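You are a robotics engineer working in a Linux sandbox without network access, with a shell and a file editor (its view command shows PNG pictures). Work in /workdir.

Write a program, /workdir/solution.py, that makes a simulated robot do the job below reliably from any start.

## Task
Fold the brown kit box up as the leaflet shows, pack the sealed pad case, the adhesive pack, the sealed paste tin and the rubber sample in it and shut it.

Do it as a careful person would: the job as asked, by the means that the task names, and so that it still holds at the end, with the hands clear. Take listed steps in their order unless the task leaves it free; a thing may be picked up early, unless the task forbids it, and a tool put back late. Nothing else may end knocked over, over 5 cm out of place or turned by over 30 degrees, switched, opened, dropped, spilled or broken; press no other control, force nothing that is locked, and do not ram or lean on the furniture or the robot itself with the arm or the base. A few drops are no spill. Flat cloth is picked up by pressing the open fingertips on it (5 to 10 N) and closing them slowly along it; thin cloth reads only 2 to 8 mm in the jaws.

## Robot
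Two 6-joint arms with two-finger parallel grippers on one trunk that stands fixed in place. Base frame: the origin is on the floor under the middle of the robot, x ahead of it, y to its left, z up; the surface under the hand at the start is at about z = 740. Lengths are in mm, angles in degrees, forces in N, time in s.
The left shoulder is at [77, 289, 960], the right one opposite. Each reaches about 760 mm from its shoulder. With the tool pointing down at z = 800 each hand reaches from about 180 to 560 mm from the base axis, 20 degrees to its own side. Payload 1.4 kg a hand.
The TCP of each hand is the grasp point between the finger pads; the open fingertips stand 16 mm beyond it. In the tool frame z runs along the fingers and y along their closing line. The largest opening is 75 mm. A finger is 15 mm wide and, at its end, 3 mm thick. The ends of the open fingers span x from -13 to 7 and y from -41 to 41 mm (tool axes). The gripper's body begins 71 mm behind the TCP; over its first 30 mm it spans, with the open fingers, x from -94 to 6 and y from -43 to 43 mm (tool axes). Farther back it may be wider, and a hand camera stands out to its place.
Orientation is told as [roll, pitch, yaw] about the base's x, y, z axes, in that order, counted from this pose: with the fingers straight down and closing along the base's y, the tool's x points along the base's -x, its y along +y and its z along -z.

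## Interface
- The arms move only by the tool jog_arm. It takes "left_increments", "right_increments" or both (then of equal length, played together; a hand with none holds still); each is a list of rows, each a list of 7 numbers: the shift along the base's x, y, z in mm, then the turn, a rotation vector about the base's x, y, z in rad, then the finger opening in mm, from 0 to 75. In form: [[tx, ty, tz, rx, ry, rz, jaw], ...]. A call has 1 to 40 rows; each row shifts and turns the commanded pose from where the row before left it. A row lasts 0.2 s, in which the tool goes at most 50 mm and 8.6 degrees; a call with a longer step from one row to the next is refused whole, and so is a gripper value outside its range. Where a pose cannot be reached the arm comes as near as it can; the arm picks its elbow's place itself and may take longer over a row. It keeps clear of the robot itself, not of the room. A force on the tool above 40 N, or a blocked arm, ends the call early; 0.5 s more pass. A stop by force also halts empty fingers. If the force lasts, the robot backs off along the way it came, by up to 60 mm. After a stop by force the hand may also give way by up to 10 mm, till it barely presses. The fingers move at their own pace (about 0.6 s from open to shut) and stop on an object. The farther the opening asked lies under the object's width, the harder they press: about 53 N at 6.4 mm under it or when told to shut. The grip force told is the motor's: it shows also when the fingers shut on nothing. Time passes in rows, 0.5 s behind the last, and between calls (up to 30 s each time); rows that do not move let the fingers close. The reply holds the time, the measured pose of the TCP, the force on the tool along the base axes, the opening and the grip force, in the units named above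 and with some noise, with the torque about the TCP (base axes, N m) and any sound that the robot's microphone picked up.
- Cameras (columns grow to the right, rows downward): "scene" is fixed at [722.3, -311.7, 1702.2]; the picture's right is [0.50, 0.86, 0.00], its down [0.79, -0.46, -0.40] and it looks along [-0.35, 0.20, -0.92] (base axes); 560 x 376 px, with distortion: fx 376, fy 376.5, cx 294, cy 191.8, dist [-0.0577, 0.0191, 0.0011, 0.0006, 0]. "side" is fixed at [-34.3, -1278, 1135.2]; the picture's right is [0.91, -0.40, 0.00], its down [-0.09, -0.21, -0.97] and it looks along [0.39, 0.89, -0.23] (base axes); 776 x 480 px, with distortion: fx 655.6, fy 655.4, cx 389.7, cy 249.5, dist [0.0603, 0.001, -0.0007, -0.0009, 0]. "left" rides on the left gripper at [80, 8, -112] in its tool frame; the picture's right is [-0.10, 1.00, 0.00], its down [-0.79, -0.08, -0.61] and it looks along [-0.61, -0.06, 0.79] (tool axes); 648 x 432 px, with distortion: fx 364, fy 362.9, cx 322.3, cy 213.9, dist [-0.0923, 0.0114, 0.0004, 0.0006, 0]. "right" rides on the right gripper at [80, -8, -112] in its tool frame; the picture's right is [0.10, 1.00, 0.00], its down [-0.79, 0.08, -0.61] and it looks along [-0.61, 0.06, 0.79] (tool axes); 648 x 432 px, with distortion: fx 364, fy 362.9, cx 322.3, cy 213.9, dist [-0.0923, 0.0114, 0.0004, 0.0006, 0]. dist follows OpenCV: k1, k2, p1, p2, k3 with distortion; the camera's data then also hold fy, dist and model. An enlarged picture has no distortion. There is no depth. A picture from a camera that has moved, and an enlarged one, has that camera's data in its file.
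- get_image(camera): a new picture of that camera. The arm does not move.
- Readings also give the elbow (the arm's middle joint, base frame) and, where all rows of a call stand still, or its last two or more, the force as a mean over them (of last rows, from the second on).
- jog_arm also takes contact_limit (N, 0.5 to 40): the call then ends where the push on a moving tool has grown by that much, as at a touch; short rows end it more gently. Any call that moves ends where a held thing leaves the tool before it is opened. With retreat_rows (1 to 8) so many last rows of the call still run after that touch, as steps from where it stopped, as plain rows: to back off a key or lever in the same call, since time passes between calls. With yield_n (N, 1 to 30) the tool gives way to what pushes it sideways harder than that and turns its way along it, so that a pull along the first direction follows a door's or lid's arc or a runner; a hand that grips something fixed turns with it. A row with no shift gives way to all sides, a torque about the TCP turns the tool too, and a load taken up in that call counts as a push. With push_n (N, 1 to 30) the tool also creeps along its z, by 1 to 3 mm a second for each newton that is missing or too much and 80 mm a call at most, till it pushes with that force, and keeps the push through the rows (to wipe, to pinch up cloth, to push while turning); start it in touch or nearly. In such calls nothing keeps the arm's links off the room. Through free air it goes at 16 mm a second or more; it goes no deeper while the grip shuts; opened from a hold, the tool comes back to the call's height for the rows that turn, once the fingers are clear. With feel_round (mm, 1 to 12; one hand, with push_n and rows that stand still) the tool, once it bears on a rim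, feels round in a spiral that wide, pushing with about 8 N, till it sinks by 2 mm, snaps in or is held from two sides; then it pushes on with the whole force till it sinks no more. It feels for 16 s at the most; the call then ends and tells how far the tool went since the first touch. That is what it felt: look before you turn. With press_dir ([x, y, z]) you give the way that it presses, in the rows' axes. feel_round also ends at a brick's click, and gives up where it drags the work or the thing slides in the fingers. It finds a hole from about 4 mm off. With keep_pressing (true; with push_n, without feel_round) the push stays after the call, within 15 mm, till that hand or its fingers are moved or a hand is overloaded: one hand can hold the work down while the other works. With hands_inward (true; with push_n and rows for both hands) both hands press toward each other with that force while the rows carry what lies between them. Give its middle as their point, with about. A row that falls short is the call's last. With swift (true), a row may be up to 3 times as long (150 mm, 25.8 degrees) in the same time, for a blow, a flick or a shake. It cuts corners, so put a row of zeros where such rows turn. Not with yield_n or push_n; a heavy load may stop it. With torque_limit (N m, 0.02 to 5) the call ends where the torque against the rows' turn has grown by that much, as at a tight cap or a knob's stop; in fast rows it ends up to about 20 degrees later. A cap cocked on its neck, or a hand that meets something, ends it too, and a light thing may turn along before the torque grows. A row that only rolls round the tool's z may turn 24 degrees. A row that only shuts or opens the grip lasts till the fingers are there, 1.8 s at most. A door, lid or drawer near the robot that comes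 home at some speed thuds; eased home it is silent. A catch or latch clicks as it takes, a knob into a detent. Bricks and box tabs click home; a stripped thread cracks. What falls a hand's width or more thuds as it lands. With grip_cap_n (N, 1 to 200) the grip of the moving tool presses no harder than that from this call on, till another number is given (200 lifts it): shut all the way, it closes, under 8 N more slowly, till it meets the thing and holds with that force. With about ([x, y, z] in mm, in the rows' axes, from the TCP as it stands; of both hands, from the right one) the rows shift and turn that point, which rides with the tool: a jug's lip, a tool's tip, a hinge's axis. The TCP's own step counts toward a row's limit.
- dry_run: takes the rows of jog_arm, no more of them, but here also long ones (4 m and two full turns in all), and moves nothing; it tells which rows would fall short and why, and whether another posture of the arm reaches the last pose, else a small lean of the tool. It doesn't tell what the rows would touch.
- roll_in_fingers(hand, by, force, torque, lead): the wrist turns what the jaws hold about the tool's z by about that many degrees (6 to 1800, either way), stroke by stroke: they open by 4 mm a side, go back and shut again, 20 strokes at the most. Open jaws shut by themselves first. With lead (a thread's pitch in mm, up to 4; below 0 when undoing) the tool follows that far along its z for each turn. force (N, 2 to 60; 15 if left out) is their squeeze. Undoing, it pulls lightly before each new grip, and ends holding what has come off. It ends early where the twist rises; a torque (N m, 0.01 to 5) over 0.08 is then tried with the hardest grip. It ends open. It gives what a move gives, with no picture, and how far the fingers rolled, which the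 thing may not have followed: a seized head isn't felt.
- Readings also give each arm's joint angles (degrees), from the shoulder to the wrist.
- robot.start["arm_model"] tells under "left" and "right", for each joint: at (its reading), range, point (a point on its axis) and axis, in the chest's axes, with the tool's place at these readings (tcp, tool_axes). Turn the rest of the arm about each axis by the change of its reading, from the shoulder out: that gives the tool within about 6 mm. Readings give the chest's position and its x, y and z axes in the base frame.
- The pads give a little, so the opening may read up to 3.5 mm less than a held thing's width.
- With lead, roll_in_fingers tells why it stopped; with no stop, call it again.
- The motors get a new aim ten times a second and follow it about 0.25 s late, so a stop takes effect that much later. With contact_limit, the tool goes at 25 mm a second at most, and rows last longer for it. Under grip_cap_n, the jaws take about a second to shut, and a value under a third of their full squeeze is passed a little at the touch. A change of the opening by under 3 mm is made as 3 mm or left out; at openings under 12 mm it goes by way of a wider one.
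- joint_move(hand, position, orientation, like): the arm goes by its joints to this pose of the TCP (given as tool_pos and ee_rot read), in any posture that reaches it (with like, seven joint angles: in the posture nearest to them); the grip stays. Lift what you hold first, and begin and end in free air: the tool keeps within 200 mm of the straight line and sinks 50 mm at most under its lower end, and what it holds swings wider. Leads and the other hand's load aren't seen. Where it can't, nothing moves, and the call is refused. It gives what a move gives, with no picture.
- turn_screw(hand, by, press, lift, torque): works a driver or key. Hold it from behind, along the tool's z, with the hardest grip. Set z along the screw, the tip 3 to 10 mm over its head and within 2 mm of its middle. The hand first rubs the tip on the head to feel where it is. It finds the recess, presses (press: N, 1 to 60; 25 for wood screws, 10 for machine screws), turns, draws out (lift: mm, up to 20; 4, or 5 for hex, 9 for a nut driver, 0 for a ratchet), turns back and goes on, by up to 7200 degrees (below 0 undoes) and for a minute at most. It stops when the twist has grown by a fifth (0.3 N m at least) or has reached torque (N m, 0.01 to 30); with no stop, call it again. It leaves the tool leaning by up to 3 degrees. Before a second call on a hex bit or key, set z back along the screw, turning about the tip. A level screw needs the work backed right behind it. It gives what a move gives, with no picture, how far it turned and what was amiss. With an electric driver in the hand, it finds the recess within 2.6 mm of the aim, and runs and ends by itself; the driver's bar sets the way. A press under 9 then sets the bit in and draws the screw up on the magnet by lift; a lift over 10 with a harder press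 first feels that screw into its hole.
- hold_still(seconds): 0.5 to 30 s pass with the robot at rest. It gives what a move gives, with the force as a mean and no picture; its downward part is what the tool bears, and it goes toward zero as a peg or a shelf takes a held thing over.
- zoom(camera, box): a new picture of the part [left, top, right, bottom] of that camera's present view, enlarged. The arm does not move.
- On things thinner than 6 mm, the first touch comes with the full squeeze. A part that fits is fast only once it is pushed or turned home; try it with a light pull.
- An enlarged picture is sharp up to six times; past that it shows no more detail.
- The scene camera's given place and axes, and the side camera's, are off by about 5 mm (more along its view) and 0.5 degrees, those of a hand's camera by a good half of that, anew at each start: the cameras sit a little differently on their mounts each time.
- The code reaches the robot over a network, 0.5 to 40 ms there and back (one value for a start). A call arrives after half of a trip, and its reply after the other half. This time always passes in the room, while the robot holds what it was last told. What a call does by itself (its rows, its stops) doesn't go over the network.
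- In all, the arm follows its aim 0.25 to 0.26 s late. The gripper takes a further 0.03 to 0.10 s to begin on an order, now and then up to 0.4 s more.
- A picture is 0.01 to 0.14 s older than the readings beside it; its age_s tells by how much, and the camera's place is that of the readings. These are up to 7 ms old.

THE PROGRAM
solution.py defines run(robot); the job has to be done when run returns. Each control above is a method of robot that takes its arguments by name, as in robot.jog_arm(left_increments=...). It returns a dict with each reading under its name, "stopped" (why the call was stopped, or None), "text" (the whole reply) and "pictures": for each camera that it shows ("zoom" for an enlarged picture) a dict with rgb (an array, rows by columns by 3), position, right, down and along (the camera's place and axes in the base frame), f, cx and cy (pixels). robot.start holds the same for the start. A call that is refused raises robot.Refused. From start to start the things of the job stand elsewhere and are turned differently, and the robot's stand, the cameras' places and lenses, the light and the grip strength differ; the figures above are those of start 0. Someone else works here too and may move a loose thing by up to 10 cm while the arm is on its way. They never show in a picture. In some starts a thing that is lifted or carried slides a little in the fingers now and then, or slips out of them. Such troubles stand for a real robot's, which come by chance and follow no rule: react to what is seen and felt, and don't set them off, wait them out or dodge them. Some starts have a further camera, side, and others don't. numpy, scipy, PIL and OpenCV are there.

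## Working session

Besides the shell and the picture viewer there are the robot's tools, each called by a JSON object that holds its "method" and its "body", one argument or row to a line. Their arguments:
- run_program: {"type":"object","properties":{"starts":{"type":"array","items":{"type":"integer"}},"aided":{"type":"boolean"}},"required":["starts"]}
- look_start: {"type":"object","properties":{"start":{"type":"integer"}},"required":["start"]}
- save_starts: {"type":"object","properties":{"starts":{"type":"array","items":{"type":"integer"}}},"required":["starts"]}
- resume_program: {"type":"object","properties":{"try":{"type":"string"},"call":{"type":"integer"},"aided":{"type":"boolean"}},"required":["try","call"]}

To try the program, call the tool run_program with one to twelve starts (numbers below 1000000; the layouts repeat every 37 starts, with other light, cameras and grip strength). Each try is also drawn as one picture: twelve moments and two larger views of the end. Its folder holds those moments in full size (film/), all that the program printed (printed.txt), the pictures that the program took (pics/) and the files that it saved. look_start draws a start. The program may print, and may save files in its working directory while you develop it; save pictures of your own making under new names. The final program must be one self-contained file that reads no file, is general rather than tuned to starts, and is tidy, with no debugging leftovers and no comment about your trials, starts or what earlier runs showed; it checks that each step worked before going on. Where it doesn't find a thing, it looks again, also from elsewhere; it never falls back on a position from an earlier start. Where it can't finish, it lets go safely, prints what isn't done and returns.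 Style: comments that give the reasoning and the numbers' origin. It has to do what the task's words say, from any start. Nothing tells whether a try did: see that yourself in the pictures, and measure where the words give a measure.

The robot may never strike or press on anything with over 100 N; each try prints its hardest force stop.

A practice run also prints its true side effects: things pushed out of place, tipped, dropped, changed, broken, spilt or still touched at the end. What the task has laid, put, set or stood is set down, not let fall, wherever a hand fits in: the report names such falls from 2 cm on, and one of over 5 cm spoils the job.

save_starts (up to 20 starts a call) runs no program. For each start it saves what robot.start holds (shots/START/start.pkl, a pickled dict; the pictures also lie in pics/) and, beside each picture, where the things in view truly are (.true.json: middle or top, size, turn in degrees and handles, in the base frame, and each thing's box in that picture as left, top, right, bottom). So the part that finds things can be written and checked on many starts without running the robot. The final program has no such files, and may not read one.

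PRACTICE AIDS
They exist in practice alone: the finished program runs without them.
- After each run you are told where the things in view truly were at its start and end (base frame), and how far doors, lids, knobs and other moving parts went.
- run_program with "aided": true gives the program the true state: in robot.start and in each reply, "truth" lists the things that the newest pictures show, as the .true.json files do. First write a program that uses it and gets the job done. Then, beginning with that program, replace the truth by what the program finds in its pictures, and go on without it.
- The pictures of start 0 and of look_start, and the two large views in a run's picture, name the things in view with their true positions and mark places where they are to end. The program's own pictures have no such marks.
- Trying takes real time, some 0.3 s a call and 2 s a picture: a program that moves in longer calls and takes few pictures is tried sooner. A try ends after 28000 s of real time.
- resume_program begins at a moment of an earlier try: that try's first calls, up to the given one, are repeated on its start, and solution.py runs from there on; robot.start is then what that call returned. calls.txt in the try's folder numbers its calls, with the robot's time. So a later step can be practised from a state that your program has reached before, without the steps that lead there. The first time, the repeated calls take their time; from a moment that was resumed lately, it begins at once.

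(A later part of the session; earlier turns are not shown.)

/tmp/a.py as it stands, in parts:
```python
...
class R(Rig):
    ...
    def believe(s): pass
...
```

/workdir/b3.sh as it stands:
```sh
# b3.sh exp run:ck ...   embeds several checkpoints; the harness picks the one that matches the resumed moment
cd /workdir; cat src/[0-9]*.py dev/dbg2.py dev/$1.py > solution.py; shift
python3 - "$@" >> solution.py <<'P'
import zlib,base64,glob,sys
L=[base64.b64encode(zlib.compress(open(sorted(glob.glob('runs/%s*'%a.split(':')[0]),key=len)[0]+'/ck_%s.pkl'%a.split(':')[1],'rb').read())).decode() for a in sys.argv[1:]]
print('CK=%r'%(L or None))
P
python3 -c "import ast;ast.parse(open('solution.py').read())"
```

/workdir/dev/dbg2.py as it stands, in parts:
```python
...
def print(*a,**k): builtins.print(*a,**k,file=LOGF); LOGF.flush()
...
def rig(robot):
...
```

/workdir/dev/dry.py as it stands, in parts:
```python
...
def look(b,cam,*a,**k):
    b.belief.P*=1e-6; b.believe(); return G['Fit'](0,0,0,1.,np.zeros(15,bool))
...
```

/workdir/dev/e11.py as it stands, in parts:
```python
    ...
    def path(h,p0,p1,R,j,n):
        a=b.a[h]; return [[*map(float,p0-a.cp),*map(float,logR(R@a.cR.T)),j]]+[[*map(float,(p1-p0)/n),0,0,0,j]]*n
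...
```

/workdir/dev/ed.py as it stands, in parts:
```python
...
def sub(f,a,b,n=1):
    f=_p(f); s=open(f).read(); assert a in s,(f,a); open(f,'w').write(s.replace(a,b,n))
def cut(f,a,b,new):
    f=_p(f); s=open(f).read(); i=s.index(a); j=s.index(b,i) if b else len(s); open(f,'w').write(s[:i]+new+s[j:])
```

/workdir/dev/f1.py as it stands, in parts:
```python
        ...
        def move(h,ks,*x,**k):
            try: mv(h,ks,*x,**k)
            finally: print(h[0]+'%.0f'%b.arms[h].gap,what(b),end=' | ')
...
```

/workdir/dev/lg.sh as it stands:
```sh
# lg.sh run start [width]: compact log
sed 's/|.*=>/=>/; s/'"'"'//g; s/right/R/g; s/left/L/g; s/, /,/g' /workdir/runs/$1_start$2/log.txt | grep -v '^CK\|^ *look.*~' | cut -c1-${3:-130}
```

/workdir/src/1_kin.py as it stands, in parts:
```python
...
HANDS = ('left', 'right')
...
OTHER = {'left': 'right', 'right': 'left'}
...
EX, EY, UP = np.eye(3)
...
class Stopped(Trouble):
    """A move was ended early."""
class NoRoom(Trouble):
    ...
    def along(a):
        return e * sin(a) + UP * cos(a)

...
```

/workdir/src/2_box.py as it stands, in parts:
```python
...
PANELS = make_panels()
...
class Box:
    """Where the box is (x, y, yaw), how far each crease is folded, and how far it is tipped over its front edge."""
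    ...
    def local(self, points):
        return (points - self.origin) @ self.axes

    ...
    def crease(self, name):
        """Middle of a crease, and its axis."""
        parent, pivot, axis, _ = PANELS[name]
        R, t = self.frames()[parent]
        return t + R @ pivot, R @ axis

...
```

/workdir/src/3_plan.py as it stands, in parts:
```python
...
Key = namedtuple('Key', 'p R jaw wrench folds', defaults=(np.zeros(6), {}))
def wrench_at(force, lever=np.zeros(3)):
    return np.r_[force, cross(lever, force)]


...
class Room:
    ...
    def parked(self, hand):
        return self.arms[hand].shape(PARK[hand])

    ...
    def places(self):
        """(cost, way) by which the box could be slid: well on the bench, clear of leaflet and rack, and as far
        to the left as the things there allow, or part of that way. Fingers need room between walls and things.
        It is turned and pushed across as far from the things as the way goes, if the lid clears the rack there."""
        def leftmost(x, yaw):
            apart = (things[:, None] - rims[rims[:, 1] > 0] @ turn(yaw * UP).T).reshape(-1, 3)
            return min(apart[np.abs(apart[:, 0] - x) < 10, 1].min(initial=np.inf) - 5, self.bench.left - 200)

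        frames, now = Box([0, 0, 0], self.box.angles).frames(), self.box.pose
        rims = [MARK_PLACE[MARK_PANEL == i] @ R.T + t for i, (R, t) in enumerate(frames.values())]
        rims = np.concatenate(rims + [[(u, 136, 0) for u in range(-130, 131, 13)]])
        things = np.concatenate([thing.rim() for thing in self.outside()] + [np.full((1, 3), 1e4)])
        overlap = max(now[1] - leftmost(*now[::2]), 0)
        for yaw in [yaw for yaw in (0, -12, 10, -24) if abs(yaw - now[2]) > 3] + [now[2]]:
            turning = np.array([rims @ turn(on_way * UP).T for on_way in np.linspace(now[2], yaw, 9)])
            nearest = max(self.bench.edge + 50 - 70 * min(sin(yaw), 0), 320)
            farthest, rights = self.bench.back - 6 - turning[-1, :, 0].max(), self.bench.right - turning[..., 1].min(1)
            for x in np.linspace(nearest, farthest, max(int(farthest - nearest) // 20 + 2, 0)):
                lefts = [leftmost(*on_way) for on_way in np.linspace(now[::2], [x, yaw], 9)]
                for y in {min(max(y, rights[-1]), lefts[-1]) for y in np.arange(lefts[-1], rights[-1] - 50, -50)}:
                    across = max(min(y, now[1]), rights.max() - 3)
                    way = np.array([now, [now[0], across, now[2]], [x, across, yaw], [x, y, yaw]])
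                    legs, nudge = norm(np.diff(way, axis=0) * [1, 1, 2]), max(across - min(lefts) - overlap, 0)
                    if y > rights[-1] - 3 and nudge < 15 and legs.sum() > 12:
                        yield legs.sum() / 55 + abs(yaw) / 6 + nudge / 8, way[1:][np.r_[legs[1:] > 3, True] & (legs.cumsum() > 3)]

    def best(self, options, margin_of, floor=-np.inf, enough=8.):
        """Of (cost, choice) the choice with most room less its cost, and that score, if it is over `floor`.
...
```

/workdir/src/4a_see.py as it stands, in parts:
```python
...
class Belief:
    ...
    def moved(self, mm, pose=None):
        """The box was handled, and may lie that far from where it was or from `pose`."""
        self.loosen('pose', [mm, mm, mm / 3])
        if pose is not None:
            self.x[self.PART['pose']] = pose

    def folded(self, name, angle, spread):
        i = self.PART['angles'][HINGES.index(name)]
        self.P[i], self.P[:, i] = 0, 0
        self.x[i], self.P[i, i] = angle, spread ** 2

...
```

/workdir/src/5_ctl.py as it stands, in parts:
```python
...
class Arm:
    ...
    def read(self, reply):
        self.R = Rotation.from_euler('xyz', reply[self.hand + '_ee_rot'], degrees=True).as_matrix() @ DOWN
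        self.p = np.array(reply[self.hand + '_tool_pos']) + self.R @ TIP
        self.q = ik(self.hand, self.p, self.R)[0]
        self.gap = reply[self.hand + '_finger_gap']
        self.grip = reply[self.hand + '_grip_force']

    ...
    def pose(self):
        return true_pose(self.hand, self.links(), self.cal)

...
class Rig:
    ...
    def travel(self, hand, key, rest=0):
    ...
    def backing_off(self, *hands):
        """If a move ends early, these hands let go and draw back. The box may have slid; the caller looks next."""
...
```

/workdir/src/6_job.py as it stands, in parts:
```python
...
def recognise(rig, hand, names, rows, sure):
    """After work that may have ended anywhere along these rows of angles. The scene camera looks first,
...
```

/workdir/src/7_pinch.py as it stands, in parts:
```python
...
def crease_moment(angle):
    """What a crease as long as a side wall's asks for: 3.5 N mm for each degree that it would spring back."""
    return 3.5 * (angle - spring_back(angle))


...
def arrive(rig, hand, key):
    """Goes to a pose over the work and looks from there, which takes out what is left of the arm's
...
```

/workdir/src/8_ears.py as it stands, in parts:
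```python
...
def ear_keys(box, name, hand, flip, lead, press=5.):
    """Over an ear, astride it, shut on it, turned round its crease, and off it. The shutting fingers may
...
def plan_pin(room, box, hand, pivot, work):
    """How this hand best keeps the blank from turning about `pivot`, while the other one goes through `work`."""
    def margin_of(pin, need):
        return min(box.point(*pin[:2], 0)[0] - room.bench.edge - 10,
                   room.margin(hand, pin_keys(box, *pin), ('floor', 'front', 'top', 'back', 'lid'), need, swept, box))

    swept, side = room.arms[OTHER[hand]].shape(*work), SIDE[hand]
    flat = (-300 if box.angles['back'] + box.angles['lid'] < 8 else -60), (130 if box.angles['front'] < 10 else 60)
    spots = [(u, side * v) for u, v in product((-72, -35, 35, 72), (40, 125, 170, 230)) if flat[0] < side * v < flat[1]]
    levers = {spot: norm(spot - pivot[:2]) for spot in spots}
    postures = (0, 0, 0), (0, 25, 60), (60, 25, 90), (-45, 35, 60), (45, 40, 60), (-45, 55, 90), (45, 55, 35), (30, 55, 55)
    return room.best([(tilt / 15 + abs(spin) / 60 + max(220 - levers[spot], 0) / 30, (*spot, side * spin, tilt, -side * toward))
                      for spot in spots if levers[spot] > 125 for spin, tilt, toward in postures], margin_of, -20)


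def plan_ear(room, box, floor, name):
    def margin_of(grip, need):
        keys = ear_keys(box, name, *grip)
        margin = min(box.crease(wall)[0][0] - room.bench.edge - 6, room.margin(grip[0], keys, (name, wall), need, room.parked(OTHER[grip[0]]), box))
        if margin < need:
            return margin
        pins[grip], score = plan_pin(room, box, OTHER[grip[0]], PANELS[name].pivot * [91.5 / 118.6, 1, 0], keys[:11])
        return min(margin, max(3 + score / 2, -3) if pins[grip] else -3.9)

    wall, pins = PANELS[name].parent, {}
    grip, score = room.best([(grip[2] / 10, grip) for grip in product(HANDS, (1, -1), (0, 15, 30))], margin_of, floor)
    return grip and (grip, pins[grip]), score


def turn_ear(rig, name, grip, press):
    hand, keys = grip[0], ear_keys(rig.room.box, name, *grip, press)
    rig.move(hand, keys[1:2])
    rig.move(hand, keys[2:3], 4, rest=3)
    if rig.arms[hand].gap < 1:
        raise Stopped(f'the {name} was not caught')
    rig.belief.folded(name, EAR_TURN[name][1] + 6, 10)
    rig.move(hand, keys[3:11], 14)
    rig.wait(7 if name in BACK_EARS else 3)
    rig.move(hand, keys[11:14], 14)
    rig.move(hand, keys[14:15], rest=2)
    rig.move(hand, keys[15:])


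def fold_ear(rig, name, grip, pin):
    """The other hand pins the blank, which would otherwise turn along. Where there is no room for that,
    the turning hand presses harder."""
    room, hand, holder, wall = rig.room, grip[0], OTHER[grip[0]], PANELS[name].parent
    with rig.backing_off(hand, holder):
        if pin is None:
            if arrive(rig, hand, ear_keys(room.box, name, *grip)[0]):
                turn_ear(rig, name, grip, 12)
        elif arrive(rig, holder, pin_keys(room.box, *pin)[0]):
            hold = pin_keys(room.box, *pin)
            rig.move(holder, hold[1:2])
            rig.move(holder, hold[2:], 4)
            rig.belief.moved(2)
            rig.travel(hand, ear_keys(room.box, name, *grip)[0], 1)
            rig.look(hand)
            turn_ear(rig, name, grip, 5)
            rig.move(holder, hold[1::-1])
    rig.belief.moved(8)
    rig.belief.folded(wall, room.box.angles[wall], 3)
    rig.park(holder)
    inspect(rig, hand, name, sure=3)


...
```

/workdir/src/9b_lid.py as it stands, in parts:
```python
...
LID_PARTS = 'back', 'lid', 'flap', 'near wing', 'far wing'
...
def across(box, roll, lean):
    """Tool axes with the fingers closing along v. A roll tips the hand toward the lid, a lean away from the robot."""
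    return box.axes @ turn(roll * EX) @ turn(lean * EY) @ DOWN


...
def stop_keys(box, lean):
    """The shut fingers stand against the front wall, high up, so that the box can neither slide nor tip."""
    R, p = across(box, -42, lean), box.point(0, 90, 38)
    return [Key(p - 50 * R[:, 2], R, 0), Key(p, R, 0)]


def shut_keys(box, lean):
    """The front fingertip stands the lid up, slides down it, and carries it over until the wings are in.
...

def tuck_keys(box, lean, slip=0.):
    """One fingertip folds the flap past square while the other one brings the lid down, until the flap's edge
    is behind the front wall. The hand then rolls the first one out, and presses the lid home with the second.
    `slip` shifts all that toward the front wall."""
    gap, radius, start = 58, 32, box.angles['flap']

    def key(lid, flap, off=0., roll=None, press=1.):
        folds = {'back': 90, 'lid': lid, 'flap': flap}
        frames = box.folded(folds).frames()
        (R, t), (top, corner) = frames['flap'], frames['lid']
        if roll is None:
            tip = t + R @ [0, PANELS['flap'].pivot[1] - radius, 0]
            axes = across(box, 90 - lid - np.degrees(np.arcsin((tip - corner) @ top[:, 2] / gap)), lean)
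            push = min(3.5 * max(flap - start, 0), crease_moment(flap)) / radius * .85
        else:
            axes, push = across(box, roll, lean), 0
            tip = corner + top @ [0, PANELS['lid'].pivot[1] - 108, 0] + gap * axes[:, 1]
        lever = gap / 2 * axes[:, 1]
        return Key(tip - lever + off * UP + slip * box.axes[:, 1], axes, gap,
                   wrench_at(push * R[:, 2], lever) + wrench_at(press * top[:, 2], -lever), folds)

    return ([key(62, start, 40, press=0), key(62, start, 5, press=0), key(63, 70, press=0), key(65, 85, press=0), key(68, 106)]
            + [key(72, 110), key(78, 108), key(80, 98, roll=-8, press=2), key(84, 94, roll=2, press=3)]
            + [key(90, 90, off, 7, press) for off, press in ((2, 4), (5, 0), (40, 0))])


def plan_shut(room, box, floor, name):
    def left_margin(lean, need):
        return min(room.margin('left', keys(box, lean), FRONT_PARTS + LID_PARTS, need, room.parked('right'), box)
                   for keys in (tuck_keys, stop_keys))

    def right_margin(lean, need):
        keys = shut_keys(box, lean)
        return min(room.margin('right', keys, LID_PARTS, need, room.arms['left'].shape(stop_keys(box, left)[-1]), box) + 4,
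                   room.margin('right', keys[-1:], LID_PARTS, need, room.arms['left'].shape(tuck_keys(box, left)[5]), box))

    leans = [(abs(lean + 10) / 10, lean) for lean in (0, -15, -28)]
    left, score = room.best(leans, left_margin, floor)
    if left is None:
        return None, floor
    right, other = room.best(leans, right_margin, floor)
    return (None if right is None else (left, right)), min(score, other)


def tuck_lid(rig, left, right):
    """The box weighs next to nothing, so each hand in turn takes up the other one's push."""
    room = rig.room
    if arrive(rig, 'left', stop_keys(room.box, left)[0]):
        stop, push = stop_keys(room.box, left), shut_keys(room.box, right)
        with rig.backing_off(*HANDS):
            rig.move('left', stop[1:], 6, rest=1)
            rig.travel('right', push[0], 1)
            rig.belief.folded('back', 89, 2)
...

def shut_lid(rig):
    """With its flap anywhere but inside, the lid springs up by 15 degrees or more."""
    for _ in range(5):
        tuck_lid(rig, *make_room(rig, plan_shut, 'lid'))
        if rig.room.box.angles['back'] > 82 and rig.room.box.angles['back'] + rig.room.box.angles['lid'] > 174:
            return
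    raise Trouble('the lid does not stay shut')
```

```bash
cd /workdir; cat dev/ed.py; cat > /tmp/e1.py <<'E'
exec(open('/workdir/dev/ed.py').read())
cut('8_ears','def plan_ear(','def turn_ear(','''def plan_ear(room, box, floor, name):
    """A fresh ear may not give, and then the whole blank swings round with it: so the other hand has to pin
    the blank. An ear that is in already may be turned further by one hand, which presses its wall on the bench."""
    def margin_of(grip, need):
        keys = ear_keys(box, name, *grip)
        margin = room.margin(grip[0], keys, (name, wall), need, room.parked(OTHER[grip[0]]), box)
        if margin < need:
            return margin
        pins[grip], score = plan_pin(room, box, OTHER[grip[0]], PANELS[name].pivot * [91.5 / 118.6, 1, 0], keys[:11])
        return min(margin, max(3 + score / 2, -3) if pins[grip] else -3.9 if alone else -np.inf)

    wall, pins = PANELS[name].parent, {}
    alone = box.angles[name] > 60 and box.crease(wall)[0][0] > room.bench.edge + 6
    grip, score = room.best([(grip[2] / 10, grip) for grip in product(HANDS, (1, -1), (0, 15, 30))], margin_of, floor)
    return grip and (grip, pins[grip]), score


''')
sub('8_ears','''    """The other hand pins the blank, which would otherwise turn along. Where there is no room for that,
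    the turning hand presses harder."""
''','')
sub('8_ears',"    spots = [(u, side * v) for u, v in product((-72, -35, 35, 72), (40, 125, 170, 230)) if flat[0] < side * v < flat[1]]",
"    spots = [(u, side * v) for u, v in product((-72, -35, 45, 72), (40, 125, 170, 230)) if flat[0] < side * v < flat[1]]")
sub('8_ears',"(-45, 55, 90), (45, 55, 35), (30, 55, 55)\n","(-45, 55, 90), (45, 55, 35), (30, 55, 55)\n    postures += (-65, 55, 105), (-45, 48, 75), (-20, 62, 75)\n")
cut('9b_lid','def tuck_keys(','def plan_shut(','''def tuck_keys(box, lean, more=0.):
    """One fingertip folds the flap past square while the other one brings the lid down, until the flap's edge
    is behind the front wall. The hand then rolls the first one out, and presses the lid home with the second.
    The flap is pushed by `more` N than its crease should need. A lid that is partly down is taken from there."""
    gap, radius, start = 58, 32, box.angles['flap']

    def key(lid, flap, off=0., roll=None, press=1.):
        lid, flap = max(lid, min(box.angles['back'] + box.angles['lid'] - 90, 76)), max(flap, min(start, 90))
        folds = {'back': 90, 'lid': lid, 'flap': flap}
        frames = box.folded(folds).frames()
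        (R, t), (top, corner) = frames['flap'], frames['lid']
        if roll is None:
            tip = t + R @ [0, PANELS['flap'].pivot[1] - radius, 0]
            axes = across(box, 90 - lid - np.degrees(np.arcsin((tip - corner) @ top[:, 2] / gap)), lean)
            push = 0 if off else min(3.5 * max(flap - min(start, 55), 0), crease_moment(flap)) / radius * .85 + more
        else:
            axes, push = across(box, roll, lean), 0
            tip = corner + top @ [0, PANELS['lid'].pivot[1] - 108, 0] + gap * axes[:, 1]
        lever = gap / 2 * axes[:, 1]
        return Key(tip - lever + off * UP, axes, gap,
                   wrench_at(push * R[:, 2], lever) + wrench_at(press * top[:, 2], -lever), folds)

    return ([key(62, start, 40, press=0), key(62, start, 5, press=0), key(63, 70, press=0), key(65, 85, press=0), key(68, 106)]
            + [key(72, 110), key(78, 108), key(80, 98, roll=-8, press=2), key(84, 94, roll=2, press=3)]
            + [key(90, 90, off, 7, press) for off, press in ((2, 4), (5, 0), (40, 0))])


''')
cut('9b_lid','def tuck_lid(','def shut_lid(','''def tuck_flap(rig, lean):
    """The inner wall's face is at v = 78, and the flap's edge only clears it with the fingertip inside 75. The
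    joints' friction and the sliding box leave it up to 9 mm short of its aim; each mm takes half a newton more."""
    room, arm, more = rig.room, rig.arms['left'], 0.
    box = room.box
    rig.move('left', tuck_keys(box, lean)[1:2], rest=1)
    for first in (2, 4, 4):
        rig.move('left', tuck_keys(box, lean, more)[first:5], 6, rest=2, brace=.7)
        rig.belief.folded('flap', 99, 8)
        rig.belief.folded('lid', max(71, box.angles['lid']), 3)
        rig.belief.moved(3)
        rig.look('left')
        p, R = arm.pose()
        short = room.box.local(p + arm.gap / 2 * R[:, 1])[1] - 70.5
        more = np.clip(more + .45 * short, 0, 4.5)
        if short < 2.5:
            break
    rig.move('left', tuck_keys(box, lean, more)[5:7], 6, brace=.7)
    keys = tuck_keys(Box(room.box.pose, box.angles), lean)
    rig.move('left', keys[7:10], 6, rest=5, brace=.7)
    rig.move('left', keys[10:])


def tuck_lid(rig, left, right):
    """The box weighs next to nothing, so each hand in turn takes up the other one's push."""
    room = rig.room
    if arrive(rig, 'left', stop_keys(room.box, left)[0]):
        stop, push = stop_keys(room.box, left), shut_keys(room.box, right)
        with rig.backing_off(*HANDS):
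            rig.move('left', stop[1:], 6, rest=1)
            rig.travel('right', push[0], 1)
            rig.belief.folded('back', 89, 2)
            rig.belief.folded('lid', max(60, room.box.angles['lid']), 10)
            rig.belief.moved(4)
            rig.move('right', push[1:], 8, rest=2, brace=.8)
            rig.move('left', stop[:1])
            rig.believe()
            rig.travel('left', tuck_keys(room.box, left)[0], 1)
            if not rig.look('left') or room.box.angles['lid'] < 50:
                raise Stopped('the wings catch on the side walls')
            tuck_flap(rig, left)
            rig.move('right', [Key(push[-1].p - 70 * push[-1].R[:, 2], push[-1].R, push[-1].jaw)])
            for name, angle, spread in (('back', 87, 4), ('lid', 88, 14), ('flap', 75, 20)):
                rig.belief.folded(name, angle, spread)
        rig.belief.moved(10)
    recognise(rig, 'right', LID_PARTS[:2], ((40, 5), (52, 25), (70, 40), (85, 58), (88, 76), (88, 94)), 2)


''')
E
python3 /tmp/e1.py; sh dev/lg.sh 106 130 170 | grep "^==\|^shift\|!\|carry\|RACK\|rack\|no room" | cut -c1-170; cat src/4b_things.py | sed -n '/^def find_rack/,$p'
```

```text
def _p(f): return '/workdir/'+f if '.' in f else f'/workdir/src/{f}.py'
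def sub(f,a,b,n=1):
    f=_p(f); s=open(f).read(); assert a in s,(f,a); open(f,'w').write(s.replace(a,b,n))
def cut(f,a,b,new):
    f=_p(f); s=open(f).read(); i=s.index(a); j=s.index(b,i) if b else len(s); open(f,'w').write(s[:i]+new+s[j:])
== find the blank  [ 459. -234.  -30.] [ 460. -237.  -30.] [ 302.  649. -572.   -1.  116.]
shift [ 425. -224.  -31.] (near,0,1,0) => 74 d -28 7 0 t243
== raise the side walls top=15 near=74 far=86 ffe=-13 fbe=-13 [ 424. -223.  -31.] [ 423. -226.  -31.] 
== fold the ears in top=15 near=75 nfe=84 nbe=93 far=87 ffe=85 fbe=92 [ 417. -222.  -35.] [ 415. -226.  -34.] 
shift [ 451. -223.  -24.] (near,0,1,0) => 75 d 38 -3 10 t480
== roll the front wall over front=90 top=92 inner=87 near=89 nfe=90 nbe=93 far=89 ffe=90 fbe=91 [ 453. -227.  -25.] [ 451. -231.  -25.] 
shift [ 441. -221.    0.] (near,0,1,0) => 91 d -18 -33 26 t837
shift [ 423. -219.    0.] (near,0,-1,0) => 91 d 6 17 8 t856
shift [ 352. -218.   10.] (far,0,-1,0) => 89 d -64 1 10 t1041
shift [ 388. -169.    0.] (far,0,1,0) => 89 d 0 0 0 t1096
shift [ 388. -169.    0.] (far,0,-1,0) => 89 d 40 47 -8 t1120
== fold the wings and the flap front=90 top=92 inner=87 flap=48 near=90 nfe=90 nbe=93 nw=98 far=89 ffe=90 fbe=91 fw=94 [ 380. -161.    1.] [ 378. -168.    1.] 
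== raise the lid front=90 top=91 inner=88 back=39 lid=3 flap=38 near=90 nfe=90 nbe=93 nw=98 far=90 ffe=90 fbe=91 fw=93 [ 386. -162.    2.] [ 383. -169.    1.] 
   no room at [ 386. -162.    2.] Bench(edge=np.float64(301.8775596257971),back=np.float64(648.8775596257972),R=np.float64(-572.2692352452999),end=np.float64(-1.279257200
carry pad case[399.   9. 107.] False R 15 46 107 pad case[ 427. -201.   92.] 92 n695 [ 386. -162.    2.]
carry adhesive pack[506.  76. 129.] False L 35 32 -51 adhesive pack[ 423. -135.  451.] 271 n723 [ 384. -164.    1.]
carry adhesive pack[ 425. -126.   92.] False R 15 32 92 adhesive pack[ 347. -206.    2.] 2 n748 [ 386. -165.    2.]
carry adhesive pack[ 339. -209.    1.] False R -22 32 25 adhesive pack[ 346. -206.   24.] 24 n773 [ 385. -165.    2.]
carry adhesive pack[ 341. -204.   25.] True R -10 32 25 adhesive pack[ 345. -203.   24.] 24 n798 [ 384. -162.    2.]
carry paste tin[413. 113. -22.] False L 15 46 -28 paste tin[ 340. -134.  295.] 295 n823 [ 381. -162.    2.]
carry rubber sample[656.  82.   1.] False L 42 40 -20 rubber sample[ 419. -129.  272.] 272 n849 [ 380. -160.    2.]
== pack the four things front=90 top=91 inner=88 back=38 lid=2 flap=39 near=90 nfe=90 nbe=91 nw=98 far=89 ffe=90 fbe=91 fw=93 [ 384. -160.    2.] [ 379. -165.    2.] 
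shift [389. -84.   2.] (far,0,1,0) => 89 d 7 75 0 t1626
== shut the lid front=90 top=90 inner=89 back=88 lid=94 flap=86 near=90 nfe=90 nbe=90 nw=98 far=90 ffe=90 fbe=90 fw=93 [390. -87.   2.] [387. -89.   2.] 
def find_rack(picture, eye, axes, box, edge):
    """Going right from the flap's end, the y up to which the bench is seen to be bare. The rack's board is as
    grey as the bench; its dark block stands 8 mm farther in, about 210 mm behind the bench's edge."""
    end = min(box.point(u, v, 0)[1] for u, v in PANELS['flap'].outline)
    ys = np.arange(end - 10, end - 110, -2)
    pixels = picture.pixels(np.stack(np.broadcast_arrays(edge + np.arange(160, 270, 4)[:, None], ys, TABLE), -1), eye, axes)
    light = np.where(sample(picture.free, pixels) > .99, sample(picture.light, pixels), 0)
    bare = (light > max(np.percentile(light, 80) - .35, 1)).mean(0) > .8
    return ys[np.argmin(np.r_[bare[:-1], False])] + 8


def find_bench(views, box):
    """The bench's edge shows as a step in brightness, and the leaflet's foot, 347 mm behind it, as one
    in colour. Both run across in front of the robot. The last view is the scene camera's."""
    x, y = box.pose[:2]
    xs = np.arange(x - 215, x - 90, 2)
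    edge = np.abs(find_step(views, box, lambda picture: picture.light, xs, np.arange(y - 330, y + 300, 6)))
    foot = find_step(views, box, lambda picture: picture.tan, xs + 347, np.arange(y - 130, y + 130, 4))
    edge = xs[(np.sqrt(edge) + 2 * np.sqrt(foot.clip(0))).argmax()]
    return Bench(edge, edge + 347, find_rack(*views[-1], box, edge), y + 230, y + 350)
```

```bash
cd /workdir; ls runs/106_start130/pics/*true* 2>/dev/null | head -2; grep -n "^shift" runs/106_start130/log.txt | cut -c1-200; python3 - <<'E'
import glob,os,cv2,numpy as np
d='/workdir/runs/106_start130'; calls=[l.split() for l in open(d+'/calls.txt') if l[0].isdigit()]
g=[(int(c[0]),float(c[1])) for c in calls if c[3] in('get_image','zoom')]
fs=sorted([f for f in glob.glob(d+'/pics/*.png') if not os.path.basename(f).startswith('000')],key=lambda f:int(os.path.basename(f).split('_')[0]))
P=[(n,t,f) for (n,t),f in zip(g,fs) if 'scene' in f]
print([(n,t) for n,t,f in P])
sel=[p for p in P if p[1]<1150]; sel=[sel[i] for i in np.unique(np.linspace(0,len(sel)-1,9).astype(int))]
ims=[]
for n,t,f in sel:
    im=cv2.resize(cv2.imread(f),(420,280),interpolation=cv2.INTER_AREA); cv2.putText(im,'%d t%d'%(n,t),(4,16),0,.5,(0,0,255),2); ims.append(im)
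while len(ims)%3: ims.append(ims[0]*0)
cv2.imwrite('/tmp/m.png',np.vstack([np.hstack(ims[i:i+3]) for i in range(0,len(ims),3)]))
E
```

```text
10:shift [ 425. -224.  -31.] ('near', 0, 1, 0) | 75/0/74 2/59/90 2/59/89 2/59/89 2/59/90 74/0/74 74/0/74 => 74 d -28 7 0 t243
22:shift [ 451. -223.  -24.] ('near', 0, 1, 0) | 75/0/75 2/59/89 2/59/88 2/59/89 75/0/75 75/0/75 => 75 d 38 -3 10 t480
44:shift [ 441. -221.    0.] ('near', 0, 1, 0) | 75/0/89 2/59/90 2/59/90 2/59/92 2/59/92 3/59/92 75/0/91 75/0/91 => 91 d -18 -33 26 t837
45:shift [ 423. -219.    0.] ('near', 0, -1, 0) | 75/0/91 2/59/91 2/59/91 2/59/91 2/59/91 75/0/91 75/0/91 => 91 d 6 17 8 t856
52:shift [ 352. -218.   10.] ('far', 0, -1, 0) | 75/0/89 2/59/89 2/60/89 2/59/89 75/0/89 75/0/89 => 89 d -64 1 10 t1041
57:shift [ 388. -169.    0.] ('far', 0, 1, 0) | => 89 d 0 0 0 t1096
58:shift [ 388. -169.    0.] ('far', 0, -1, 0) | 75/0/89 2/59/89 2/59/89 2/59/89 2/59/89 75/0/89 75/0/89 => 89 d 40 47 -8 t1120
107:shift [389. -84.   2.] ('far', 0, 1, 0) | 75/0/89 2/59/89 2/59/89 2/59/89 2/59/89 75/0/89 75/0/89 => 89 d 7 75 0 t1626
[(30, 48.6), (148, 243.0), (253, 480.1), (305, 575.5), (326, 617.4), (459, 837.2), (473, 856.2), (578, 1041.2), (603, 1089.8), (606, 1096.0), (620, 1121.4), (689, 1258.6), (692, 1265.7), (874, 1597.5), (890, 1626.7), (909, 1681.8), (913, 1697.1), (914, 1697.2)]
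```

View /tmp/m.png

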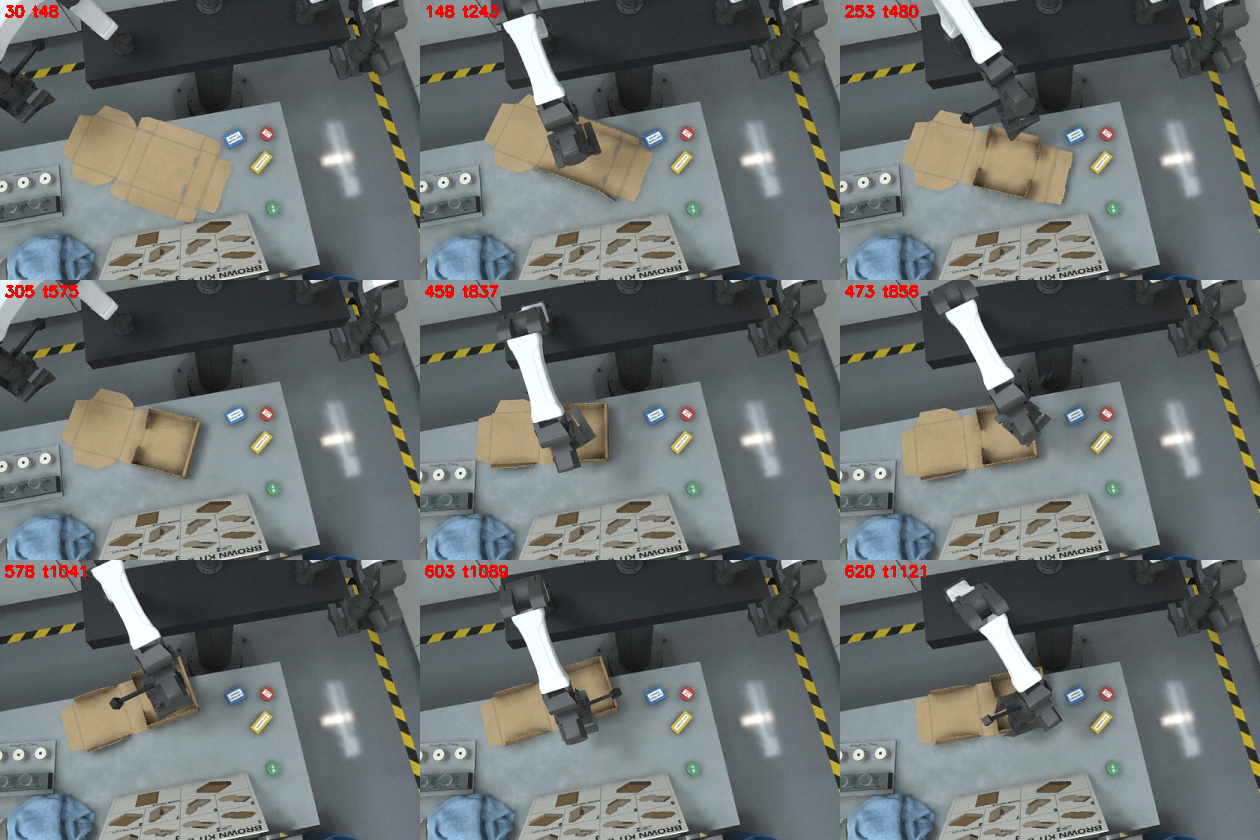

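```bash
cd /workdir; cat > /tmp/e2.py <<'E'
exec(open('/workdir/dev/ed.py').read())
sub('3_plan',"for y in {min(max(y, rights[-1]), lefts[-1]) for y in np.arange(lefts[-1], rights[-1] - 50, -50)}:\n                    across = max(min(y, now[1]), rights.max() - 3)",
"for y in {min(max(y, rights[-1] + 10), lefts[-1]) for y in np.arange(lefts[-1], rights[-1] - 50, -50)}:\n                    across = max(min(y, now[1]), min(rights.max() + 20, *lefts), rights.max() - 3)")
sub('3_plan',"It is turned and pushed across as far from the things as the way goes, if the lid clears the rack there.",
"It is turned and pushed across as far from the things as the way goes, but 20 mm from the rack if they allow.")
E
python3 /tmp/e2.py; cat dev/dryall.sh; sh b3.sh f1; (timeout 560 sh dev/dryall.sh 9 23 27 19 5 10 16 21 29 31 32 33 34 > /tmp/dry1.txt 2>&1 &) ; sh dev/lg.sh 106 123 170 | grep -B1 -A2 "  ! " | cut -c1-170 | head -40;  sh dev/lg.sh 106 131 170 | grep -B1 -A2 "  ! " | cut -c1-170 | head -30; sed -n '/^class Pinch/,/^def plan_pinch/p' src/7_pinch.py
```

```text
# dryall.sh LAST layouts...   two processes; summary in /tmp/dry/out{0,1}.txt
cd /workdir; L=$1; shift; A=""; B=""; i=0
for x in "$@"; do if [ $((i%2)) = 0 ]; then A="$A $x"; else B="$B $x"; fi; i=$((i+1)); done
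export OMP_NUM_THREADS=1 OPENBLAS_NUM_THREADS=1
LAST=$L python3 dev/dry.py $A > /tmp/dry/out0.txt 2>&1 &
LAST=$L python3 dev/dry.py $B > /tmp/dry/out1.txt 2>&1
wait; cat /tmp/dry/out0.txt /tmp/dry/out1.txt | tr '\n' ' ' | sed 's/DONE [^c]*cpu/ok cpu/g; s/sim \([0-9]*\) /sim \1\n/g' | cut -c1-400
Lift far (R,60,1,40) => 15 d -3 -2 0 t90
  ! 64 move R: r 4 (R): the force on the tool passed its limit at 40 N (the rea
Backing off. R hand: stopped in row 4 (R hand): the force on the tool passed its limit at 40 N (the readings are from after the stop); the commanded pose is now the measu
Lift far (R,60,1,40) => 14 d -1 0 -1 t111
--
Climb fw (R,0,-1,59) => 88 d 1 0 1 t821
  ! 458 move R: r 2 (R): the force on the tool passed its limit at 40 N (the rea
Backing off. R hand: stopped in row 2 (R hand): the force on the tool passed its limit at 40 N (the readings are from after the stop); the commanded pose is now the measu
Climb nw (R,30,1,28) => 13 d 11 9 6 t845
Lift nw (R,30,1,34) => 23 d -1 0 0 t865
  ! 484 move R: r 3 (R): the force on the tool passed its limit at 40 N (the rea
Backing off. R hand: stopped in row 3 (R hand): the force on the tool passed its limit at 40 N (the readings are from after the stop); the commanded pose is now the measu
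Climb nw (R,30,1,28) => 23 d 29 4 3 t892
Lift near (R,0,1,40) => 7 d -1 1 0 t195
  ! 122 inspect R: R out of reach,approached as far as the arm can: row 10 (row 10
  ! 123 inspect R: R out of reach,approached as far as the arm can: row 1 (row 1: 
  ! 124 inspect R: R out of reach,approached as far as the arm can: row 1 (row 1: 
Lift near (R,0,1,40) => 9 d 0 -1 -1 t218
Beginning the step anew: no free way for the R hand
Lift near (R,0,1,40) => 22 d -3 1 0 t243
  ! 147 move R: r 4 (R): the force on the tool passed its limit at 40 N (the rea
Backing off. R hand: stopped in row 4 (R hand): the force on the tool passed its limit at 40 N (the readings are from after the stop); the commanded pose is now the measu
Climb near (R,0,1,40) => 43 d 24 -9 -3 t265
--
Lift nw (R,0,-1,40) => 19 d 0 -1 0 t991
  ! 518 move R: r 5 (R): the force on the tool passed its limit at 40 N (the rea
Backing off. R hand: stopped in row 5 (R hand): the force on the tool passed its limit at 40 N (the readings are from after the stop); the commanded pose is now the measu
Lift nw (R,0,-1,40) => 19 d 1 2 1 t1011
class Pinch:
    """A hand astride a crease. Places are (outward, up) from the crease. The inner fingertip,
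    the anchor, pins the card; a roll of the hand lifts the outer one."""

    inset, press, clearance = 7., PRESS, 11.
    rolls = 40, 34, 28, 22

    def __init__(self, box, name, hand, along, flip, roll):
        origin, self.axis = box.crease(name)
        self.origin = (origin + along * self.axis) * [1, 1, 0] + (TABLE + CARD / 2) * UP
        self.out = cross(UP, self.axis)
        self.name, self.hand, self.flip, self.roll = name, hand, flip, roll
        self.depth, self.start = DEPTH[name], max(box.angles[name], 0)
        self.touch = name, PANELS[name].parent, 'floor', 'inner', name + ' front ear', name + ' back ear'

    def span(self, roll, inset, angle):
        """The opening at which the outer finger just touches the panel."""
        if angle - roll <= 90:
            return inset * cos(roll) + self.depth * cos(angle - roll) + CARD / 2 * (sin(angle - roll) - sin(roll))
        return (inset * sin(angle) + CARD / 2 * (1 - cos(angle))) / sin(angle - roll)

    def key(self, roll, anchor, gap, angle, press=0., moment=0., jaw=None):
        """`press` bears on the anchor, and `moment` turns about it as the fold does."""
        closing = cos(roll) * self.out + sin(roll) * UP
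        y, z = self.flip * closing, sin(roll) * self.out - cos(roll) * UP
        p = self.origin + anchor[0] * self.out + anchor[1] * UP + gap / 2 * closing
        wrench = wrench_at(-press * UP, -gap / 2 * closing) + np.r_[0, 0, 0, moment * self.axis]
        return Key(p, np.stack([cross(y, z), y, z], 1), gap if jaw is None else jaw, wrench, {self.name: angle})

    def landing(self):
        """Hover, come close, touch and press. On a flat panel the outer fingertip takes a share of the
        push at first, so that it is sure to reach the bench."""
        wide = min(75, self.span(LEVEL, self.inset, self.start) + self.clearance)
        stages = ((25 + self.depth * sin(self.start), 0, 0), (4, 0, 0), (-2, 1, .5), (0, .6 * self.press, .3), (0, self.press, .12))
        return [self.key(LEVEL, (-self.inset, CARD / 2 + height), wide, self.start, press, -share * press * wide * (self.start < 20))
                for height, press, share in stages]

    def leaving(self, roll, inset, angle):
        return [self.key(turned, (-inset, CARD / 2 + height), 75, angle, press)
                for turned, height, press in ((roll, 0, 3), (roll / 2, 8, 0), (0, 22 + self.depth * sin(angle), 0))]

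    def keys(self):
        return self.landing() + self.folding()


class Lift(Pinch):
    """The pad catches a flat panel's cut edge by only a millimetre, and creeps off it within seconds.
    With the anchor right on the crease the opening stays the same, so the roll can be quick."""

    inset, squeeze = 3., 13

    def folding(self):
        gap = self.span(LEVEL, 0, self.start)
        return [self.key(roll, (0, CARD / 2), gap, self.start + roll - LEVEL, self.press - max(roll, 0) / 7,
                         2 * (roll - LEVEL) if roll > LEVEL else -.12 * self.press * gap, gap - 1.4)
                for roll in np.linspace(LEVEL, self.roll, 5)]

    def work(self, rig):
        arm, keys = rig.arms[self.hand], self.folding()
        arm.jaw = 0
        rig.move(self.hand, [keys[0]._replace(jaw=0)], 3, rest=5, grip_cap_n=self.squeeze)
        arm.jaw = arm.gap - .8
        keys = [key._replace(jaw=arm.jaw) for key in keys]
        rig.belief.folded(self.name, max(self.start, 10), 7)
        rig.move(self.hand, keys[1:], 14, rest=2, grip_cap_n=200)
        rig.move(self.hand, keys[2:3], 10)
        rig.move(self.hand, self.leaving(self.roll / 2, 3, 18))


class Climb(Pinch):
    """Once the edge stands 10 mm high, it sticks on the outer pad as the fingers shut, and the inner
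    fingertip slides up the panel's face: the panel ends upright between the pads. Rolled further, it
    bends with the bench holding the rest of the blank down."""

    press = 10.
    rolls = 59, 56, 52, 46, 40, 34, 28, 22

    def __init__(self, box, name, hand, along, flip, roll):
        super().__init__(box, name, hand, along, flip, min(roll, GOAL[name] - 90))

    def landing(self):
        """A panel that stands already needs no anchor."""
        if self.start < 45:
            return super().landing()
        return [self.key(0, (self.depth * cos(self.start) / 2 - 30, self.depth * sin(self.start) + above), 60, self.start)
                for above in (25, -15, -15)]

    def on_face(self, angle, radius, side):
        return np.array([cos(angle), sin(angle)]) * radius + side * CARD / 2 * np.array([sin(angle), -cos(angle)])

    def clamped(self, roll, radius, press):
        """From 135 degrees on a side wall's ears bear on the blank and bend back, at 30 N mm a degree."""
        angle = 90 + roll
        ears = 30 * max(angle - 135, 0) * (self.name in SIDES)
        press += ears / 60
        return self.key(roll, self.on_face(angle, radius, -1), CARD, angle, press,
                        crease_moment(angle) * (press > 0) + ears - press * radius * sin(roll), 0)

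    def folding(self, radius=32.):
        return [self.clamped(roll, radius, 3) for roll in np.linspace(0, self.roll, 5)]

    def work(self, rig):
        arm = rig.arms[self.hand]
        rig.belief.folded(self.name, (self.start + 45) / 2, 20)
        arm.jaw = 0
        if arm.wrench.any():
            rig.move(self.hand, [self.key(-2, (-1, CARD / 2), 24, self.start, self.press, jaw=0)], rest=2)
        else:
            rig.move(self.hand, [self.clamped(0, self.depth - 15, 0)], 4, rest=3)
        for _ in range(2):    # the edge has carried the hand up, and does so further as the push eases
            radius = (arm.pose()[0] - self.origin) @ UP
            rig.move(self.hand, [self.clamped(-2, radius, 3)], 8)
        if not 1 < arm.gap < 4:
            raise Stopped(f'the {self.name} panel was not caught')
        if radius < 22:    # too deep for the hand to roll far
            rig.move(self.hand, [self.clamped(0, height, 0)._replace(jaw=16) for height in (radius, 32)], 6)
            arm.jaw = 0
            rig.move(self.hand, [self.clamped(0, 32, 0)], rest=3)
        radius = (arm.pose()[0] - self.origin) @ UP
        hoped, upright = spring_back(90 + self.roll), self.clamped(0, radius, 0)
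        rig.belief.folded(self.name, hoped - 15, 15)
        rig.move(self.hand, self.folding(radius), 8)
        rig.wait(6)
        rig.belief.folded(self.name, hoped, 4)
        if self.name in SIDES and self.roll > 50:
            for ear in self.touch[-2:]:
                rig.belief.folded(ear, 100 - 2 * self.roll, 7)
        rig.move(self.hand, [self.clamped(self.roll / 2, radius, 3), upright], 10)
        out = upright.p + self.depth * cos(hoped) / 2 * self.out
        rig.move(self.hand, [Key(out, upright.R, 60)], 6, rest=1)
        rig.move(self.hand, [Key(out + (75 - radius) * UP, upright.R, 60)])


class Flatten(Pinch):
    """Where the wrist cannot roll far enough, the outer fingertip carries a standing panel over toward the
    anchor, keeping to one spot on it. A tilted fingertip holds with a friction of only 0.3, so the arm
    pushes inward as well, as hard as the bench's friction (also 0.3) takes."""

    inset, press = 52., 18.
    rolls = 40, 35, 30

    def folding(self):
        keys, radius = [], self.inset * sin(self.roll)
        for angle in np.linspace(self.start, GOAL[self.name], 9):
            out = self.inset + radius * cos(angle) + CARD / 2 * sin(angle)
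            up = radius * sin(angle) - CARD / 2 * (1 + cos(angle))
            roll = atan(up, out)
            gap = np.hypot(out, up) if angle - roll > 90 else min(75, self.span(roll, self.inset, angle))
            push = min(crease_moment(angle), 4 * (angle - self.start)) / radius
            key = self.key(roll, (-self.inset, CARD / 2), gap, angle, self.press, push * (radius + self.inset * cos(angle)))
            inward = wrench_at(-min(push * sin(angle), .32 * self.press) * self.out, -self.flip * gap / 2 * key.R[:, 1])
            keys.append(key._replace(wrench=key.wrench + inward))
        return keys

    def work(self, rig):
        keys, hoped = self.folding(), spring_back(GOAL[self.name])
        rig.belief.folded(self.name, (self.start + hoped) / 2, 12)
        for key in keys:
            rig.move(self.hand, [key], 8)
        rig.wait(6)
        rig.move(self.hand, keys[:1:-1], 8)
        rig.move(self.hand, self.leaving(self.roll * .6, self.inset, hoped))


def plan_pinch(room, box, floor, name, enough=0.):
```

```bash
cd /workdir; cat src/9z_run.py src/6_job.py; sed -n 1,28p src/7_pinch.py; sed -n '/^def plan_pinch/,/^def arrive/p' src/7_pinch.py
```

```text
# ---------------------------------------------------------------- the job

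STEPS = (('find the blank', survey), ('raise the side walls', raise_sides), ('fold the ears in', fold_ears),
         ('roll the front wall over', fold_front), ('fold the wings and the flap', fold_wings),
         ('raise the lid', raise_lid), ('pack the four things', pack), ('shut the lid', shut_lid))


def clear_hands(rig):
    for hand in HANDS:
        with suppress(Trouble, rig.robot.Refused):
            if rig.arms[hand].jaw < 75 or rig.arms[hand].wrench.any():
                rig.escape(hand)
    for hand in HANDS:
        with suppress(Trouble, rig.robot.Refused):
            rig.park(hand)


def attempt(rig, step):
    """Each step starts from what it sees, so one that went wrong can be begun again. Returns the last trouble."""
    trouble = None
    for tried in range(4):
        rig.room.unrest = 2. * tried
        try:
            if isinstance(trouble, NoRoom):
                put_aside(rig)
            return step(rig)
        except Exception as error:    # whatever it was, the hands have to let go
            print('Beginning the step anew:', error)
            trouble = error
            clear_hands(rig)
            rig.belief.moved(10)
            rig.look('scene')
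    return trouble


def run(robot):
    rig = Rig(robot)
    for i, (_, step) in enumerate(STEPS):
        trouble = attempt(rig, step)
        if trouble:
            print(f'Stopped: {trouble}. Not done:', ', '.join(name for name, _ in STEPS[i:]))
            return
    clear_hands(rig)
    print('The box is folded, packed and shut.')


# ---------------------------------------------------------------- finding the blank

def view_key(room, hand, point, spin=0, tilt=0, side=0):
    """A pose over `point`, turned against the arm's plane as asked. If there is no room for that, the
    hand comes toward its shoulder and looks out from there."""
    toward = (shoulder(hand) - point) * [1, 1, 0]
    azimuth = azimuth_of(hand, point)
    for share in np.arange(0, 1, .05):
        key = Key(point + toward * share / 2, tool(0, 40 * share, azimuth) @ DOWN @ tool(azimuth + spin, tilt, azimuth + side), 75)
        if room.margin(hand, [key]) > 10:
            return key
    return None


def inspect(rig, hand, *names, sure=2., states=()):
    """Looks from where most is learnt, until these creases are known to `sure` degrees. If the first look
    leaves one in doubt, it may be anywhere."""
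    room, seen = rig.room, False
    rig.believe()
    for tried in range(4):
        if tried == 2 and not seen:
            rig.park(hand)
            hand = OTHER[hand]
        arm = rig.arms[hand]
        middle = np.mean([room.box.crease(name)[0] for name in names] or [room.box.origin], 0) * [1, 1, 0] + TABLE * UP
        views, fit = [], None
        for dx, dy, z, spin, tilt, side in room.random.uniform([-120, -120, 75, -100, 0, 0], [80, 120, 190, 100, 40, 360], (90, 6)):
            p = middle + [dx, dy, z]
            key = Key(p, tool(azimuth_of(hand, p) + spin, tilt, side), 75)
            q, slack = link_angles(hand, key.p, key.R, arm.cal)
            if slack > 25 and (q > Q_LOW + 8).all() and (q < Q_HIGH - 8).all():
                views.append((rig.belief.doubt_after(hand, key) + np.abs(q - arm.goal).max() / 120, key))
        for _, key in sorted(views, key=lambda view: view[0]):
            if room.margin(hand, [key], need=10) > 10 and rig.route(hand, key)[0] > 0:
                rig.travel(hand, key, 1)
                fit = rig.look(hand, states=states)
                break
        if fit and all(rig.belief.doubt(name) < sure and (seen or not fit.astray[list(PANELS).index(name)]) for name in names):
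            return
        seen = seen or fit is not None
        states = states or [{name: angle} for name in names for angle in (5, 30, 55, 80, 105)]
    if not seen:
        raise Trouble('the box is not to be seen')


def recognise(rig, hand, names, rows, sure):
    """After work that may have ended anywhere along these rows of angles. The scene camera looks first,
    so that the hand knows what to keep clear of."""
    states = [dict(zip(names, row)) for row in rows]
    rig.believe()
    for parked in (OTHER[hand], hand):
        rig.park(parked)
    rig.look('scene', states=states)
    inspect(rig, hand, *names, sure=sure, states=states)


def spot(rig, picture, names=KINDS, leeway=1.):
    """Notes where the things in this picture lie, and returns their names. Where one lies, the leaflet does not stand."""
    found, room = set(), rig.room
    for name in names:
        thing = find_thing(picture, *rig.belief.camera(picture), name, TABLE, leeway)
        if thing is not None:
            if np.abs(room.box.local(thing.middle)).max() < 88:
                thing = find_thing(picture, *rig.belief.camera(picture), name, FLOOR, 2 * leeway) or thing
            room.things[name] = thing
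            behind = thing.rim()[thing.rim()[:, 0] > room.bench.back - 5, 1].min(initial=np.inf)
            room.bench = room.bench._replace(end=np.clip(behind - 15, room.bench.left - 190, room.bench.end))
            found.add(name)
    return found


def survey(rig):
    """Finds the blank, and calibrates each arm on it: six views that turn every wrist joint both ways."""
    room, belief = rig.room, rig.belief
    pictures = [rig.picture(camera, rig.robot.start['pictures'][camera]) for camera in ('right', 'scene')]
    belief.search(pictures[::-1], 230, 56)
    for picture in pictures[::-1]:
        belief.update(picture)
    rig.believe()
    room.bench = find_bench([(picture, *belief.camera(picture)) for picture in pictures], room.box)
    for hand in ('right', 'left'):
        rig.park(OTHER[hand])
        seen = 0
        for spin, tilt, side, v, z in ((0, 0, 0, 0, 150), (70, 20, 60, 20, 130), (30, 30, 0, -20, 120),
                                       (-30, 25, -70, 0, 130), (-75, 15, -40, 20, 110), (0, 20, 80, 30, 100)):
            key = view_key(room, hand, room.box.point(-50, v + 20 * SIDE[hand], z), spin, tilt, side)
            if key is not None:
                rig.travel(hand, key, 2)
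                pictures.append(rig.picture(hand))
                seen += rig.look(hand, pictures[-1]) is not None
        if seen < 4:
            raise Trouble(f'the {hand} camera did not find the blank')
    rig.travel('left', view_key(room, 'left', room.box.origin + [-60, 270, 200]), 1)
    close = spot(rig, rig.picture('left'))
    rig.park('left')
    pictures.append(rig.picture('scene'))
    rig.look('scene', pictures[-1])
    room.bench = find_bench([(picture, *rig.belief.camera(picture)) for picture in pictures], room.box)._replace(end=room.bench.end)
    spot(rig, pictures[-1], set(KINDS) - close)


# ---------------------------------------------------------------- folding with one hand
# A crease keeps 0.55 of what it was bent beyond 11 degrees, and 0.65 if it is held there for 6 s. So each
# panel is lifted a little, then stood up, and then bent far past the upright.

SIDES = 'near', 'far'
DEPTH = {'near': 52.8, 'far': 52.8, 'near wing': 44.8, 'far wing': 44.8, 'flap': 45., 'top': 60.}
SPAN = {'near': (0, -60, 60), 'far': (0, -60, 60), 'flap': (0, -55, 55), 'near wing': (0, -30, 30), 'far wing': (0, -30, 30),
        'top': (-50, 50)}    # the inner wall is taken by a tab
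# The side walls and the wings have to stay square, and the flap well short of it,
# since its spring against the front wall is all that keeps the lid shut.
GOAL = {'near': 149, 'far': 149, 'near wing': 168, 'far wing': 168, 'flap': 92}
PRESS = 19.    # as much as the arm gives at full stretch without counting as blocked
LIFTED = 12.5    # from this angle on an edge stands high enough for a fingertip to get a hold
WELL_LIFTED = 20.    # below this one the shutting fingers may slide the blank instead, so a second lift is worth it
PATIENCE = 5000.    # seconds, about three times what the job takes
LEVEL = -3.    # this roll puts the outer fingertip on the bench while the inner one is on the card


def spring_back(angle):
    return .65 * max(angle - 11, 0)


def crease_moment(angle):
    """What a crease as long as a side wall's asks for: 3.5 N mm for each degree that it would spring back."""
    return 3.5 * (angle - spring_back(angle))

def plan_pinch(room, box, floor, name, enough=0.):
    """The best (kind, hand, along, flip, roll). Once a panel stands, only what takes it to `enough` will do."""
    def margin_of(grip, need):
        pinch = grip[0](box, name, *grip[1:])
        return min(pinch.origin[0] - room.bench.edge - 6,
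                   room.margin(pinch.hand, pinch.keys(), pinch.touch, need, box=box, other=room.parked(OTHER[pinch.hand])))

    angle = box.angles[name]
    if angle < (LIFTED if room.lifts[name] > 1 else WELL_LIFTED) or name == 'top':
        ways = [((Lift.rolls[0] - roll) ** 2 / 27, Lift, roll) for roll in Lift.rolls]
    else:
        rolls = {min(roll, GOAL[name] - 90) for roll in Climb.rolls}
        ways = [((max(rolls) - roll) / 3, Climb, roll) for roll in rolls if angle < 50 or spring_back(90 + roll) >= enough]
        ways += [(3 + (Flatten.rolls[0] - roll) / 3, Flatten, roll) for roll in Flatten.rolls if angle >= 50 and 'wing' in name]
    return room.best([(cost + abs(along) / 50, (kind, hand, along, flip, roll)) for cost, kind, roll in ways
                      for hand, along, flip in product(HANDS if name == 'top' else ['right'], SPAN[name], (1, -1))], margin_of, floor)


def arrive(rig, hand, key):
```

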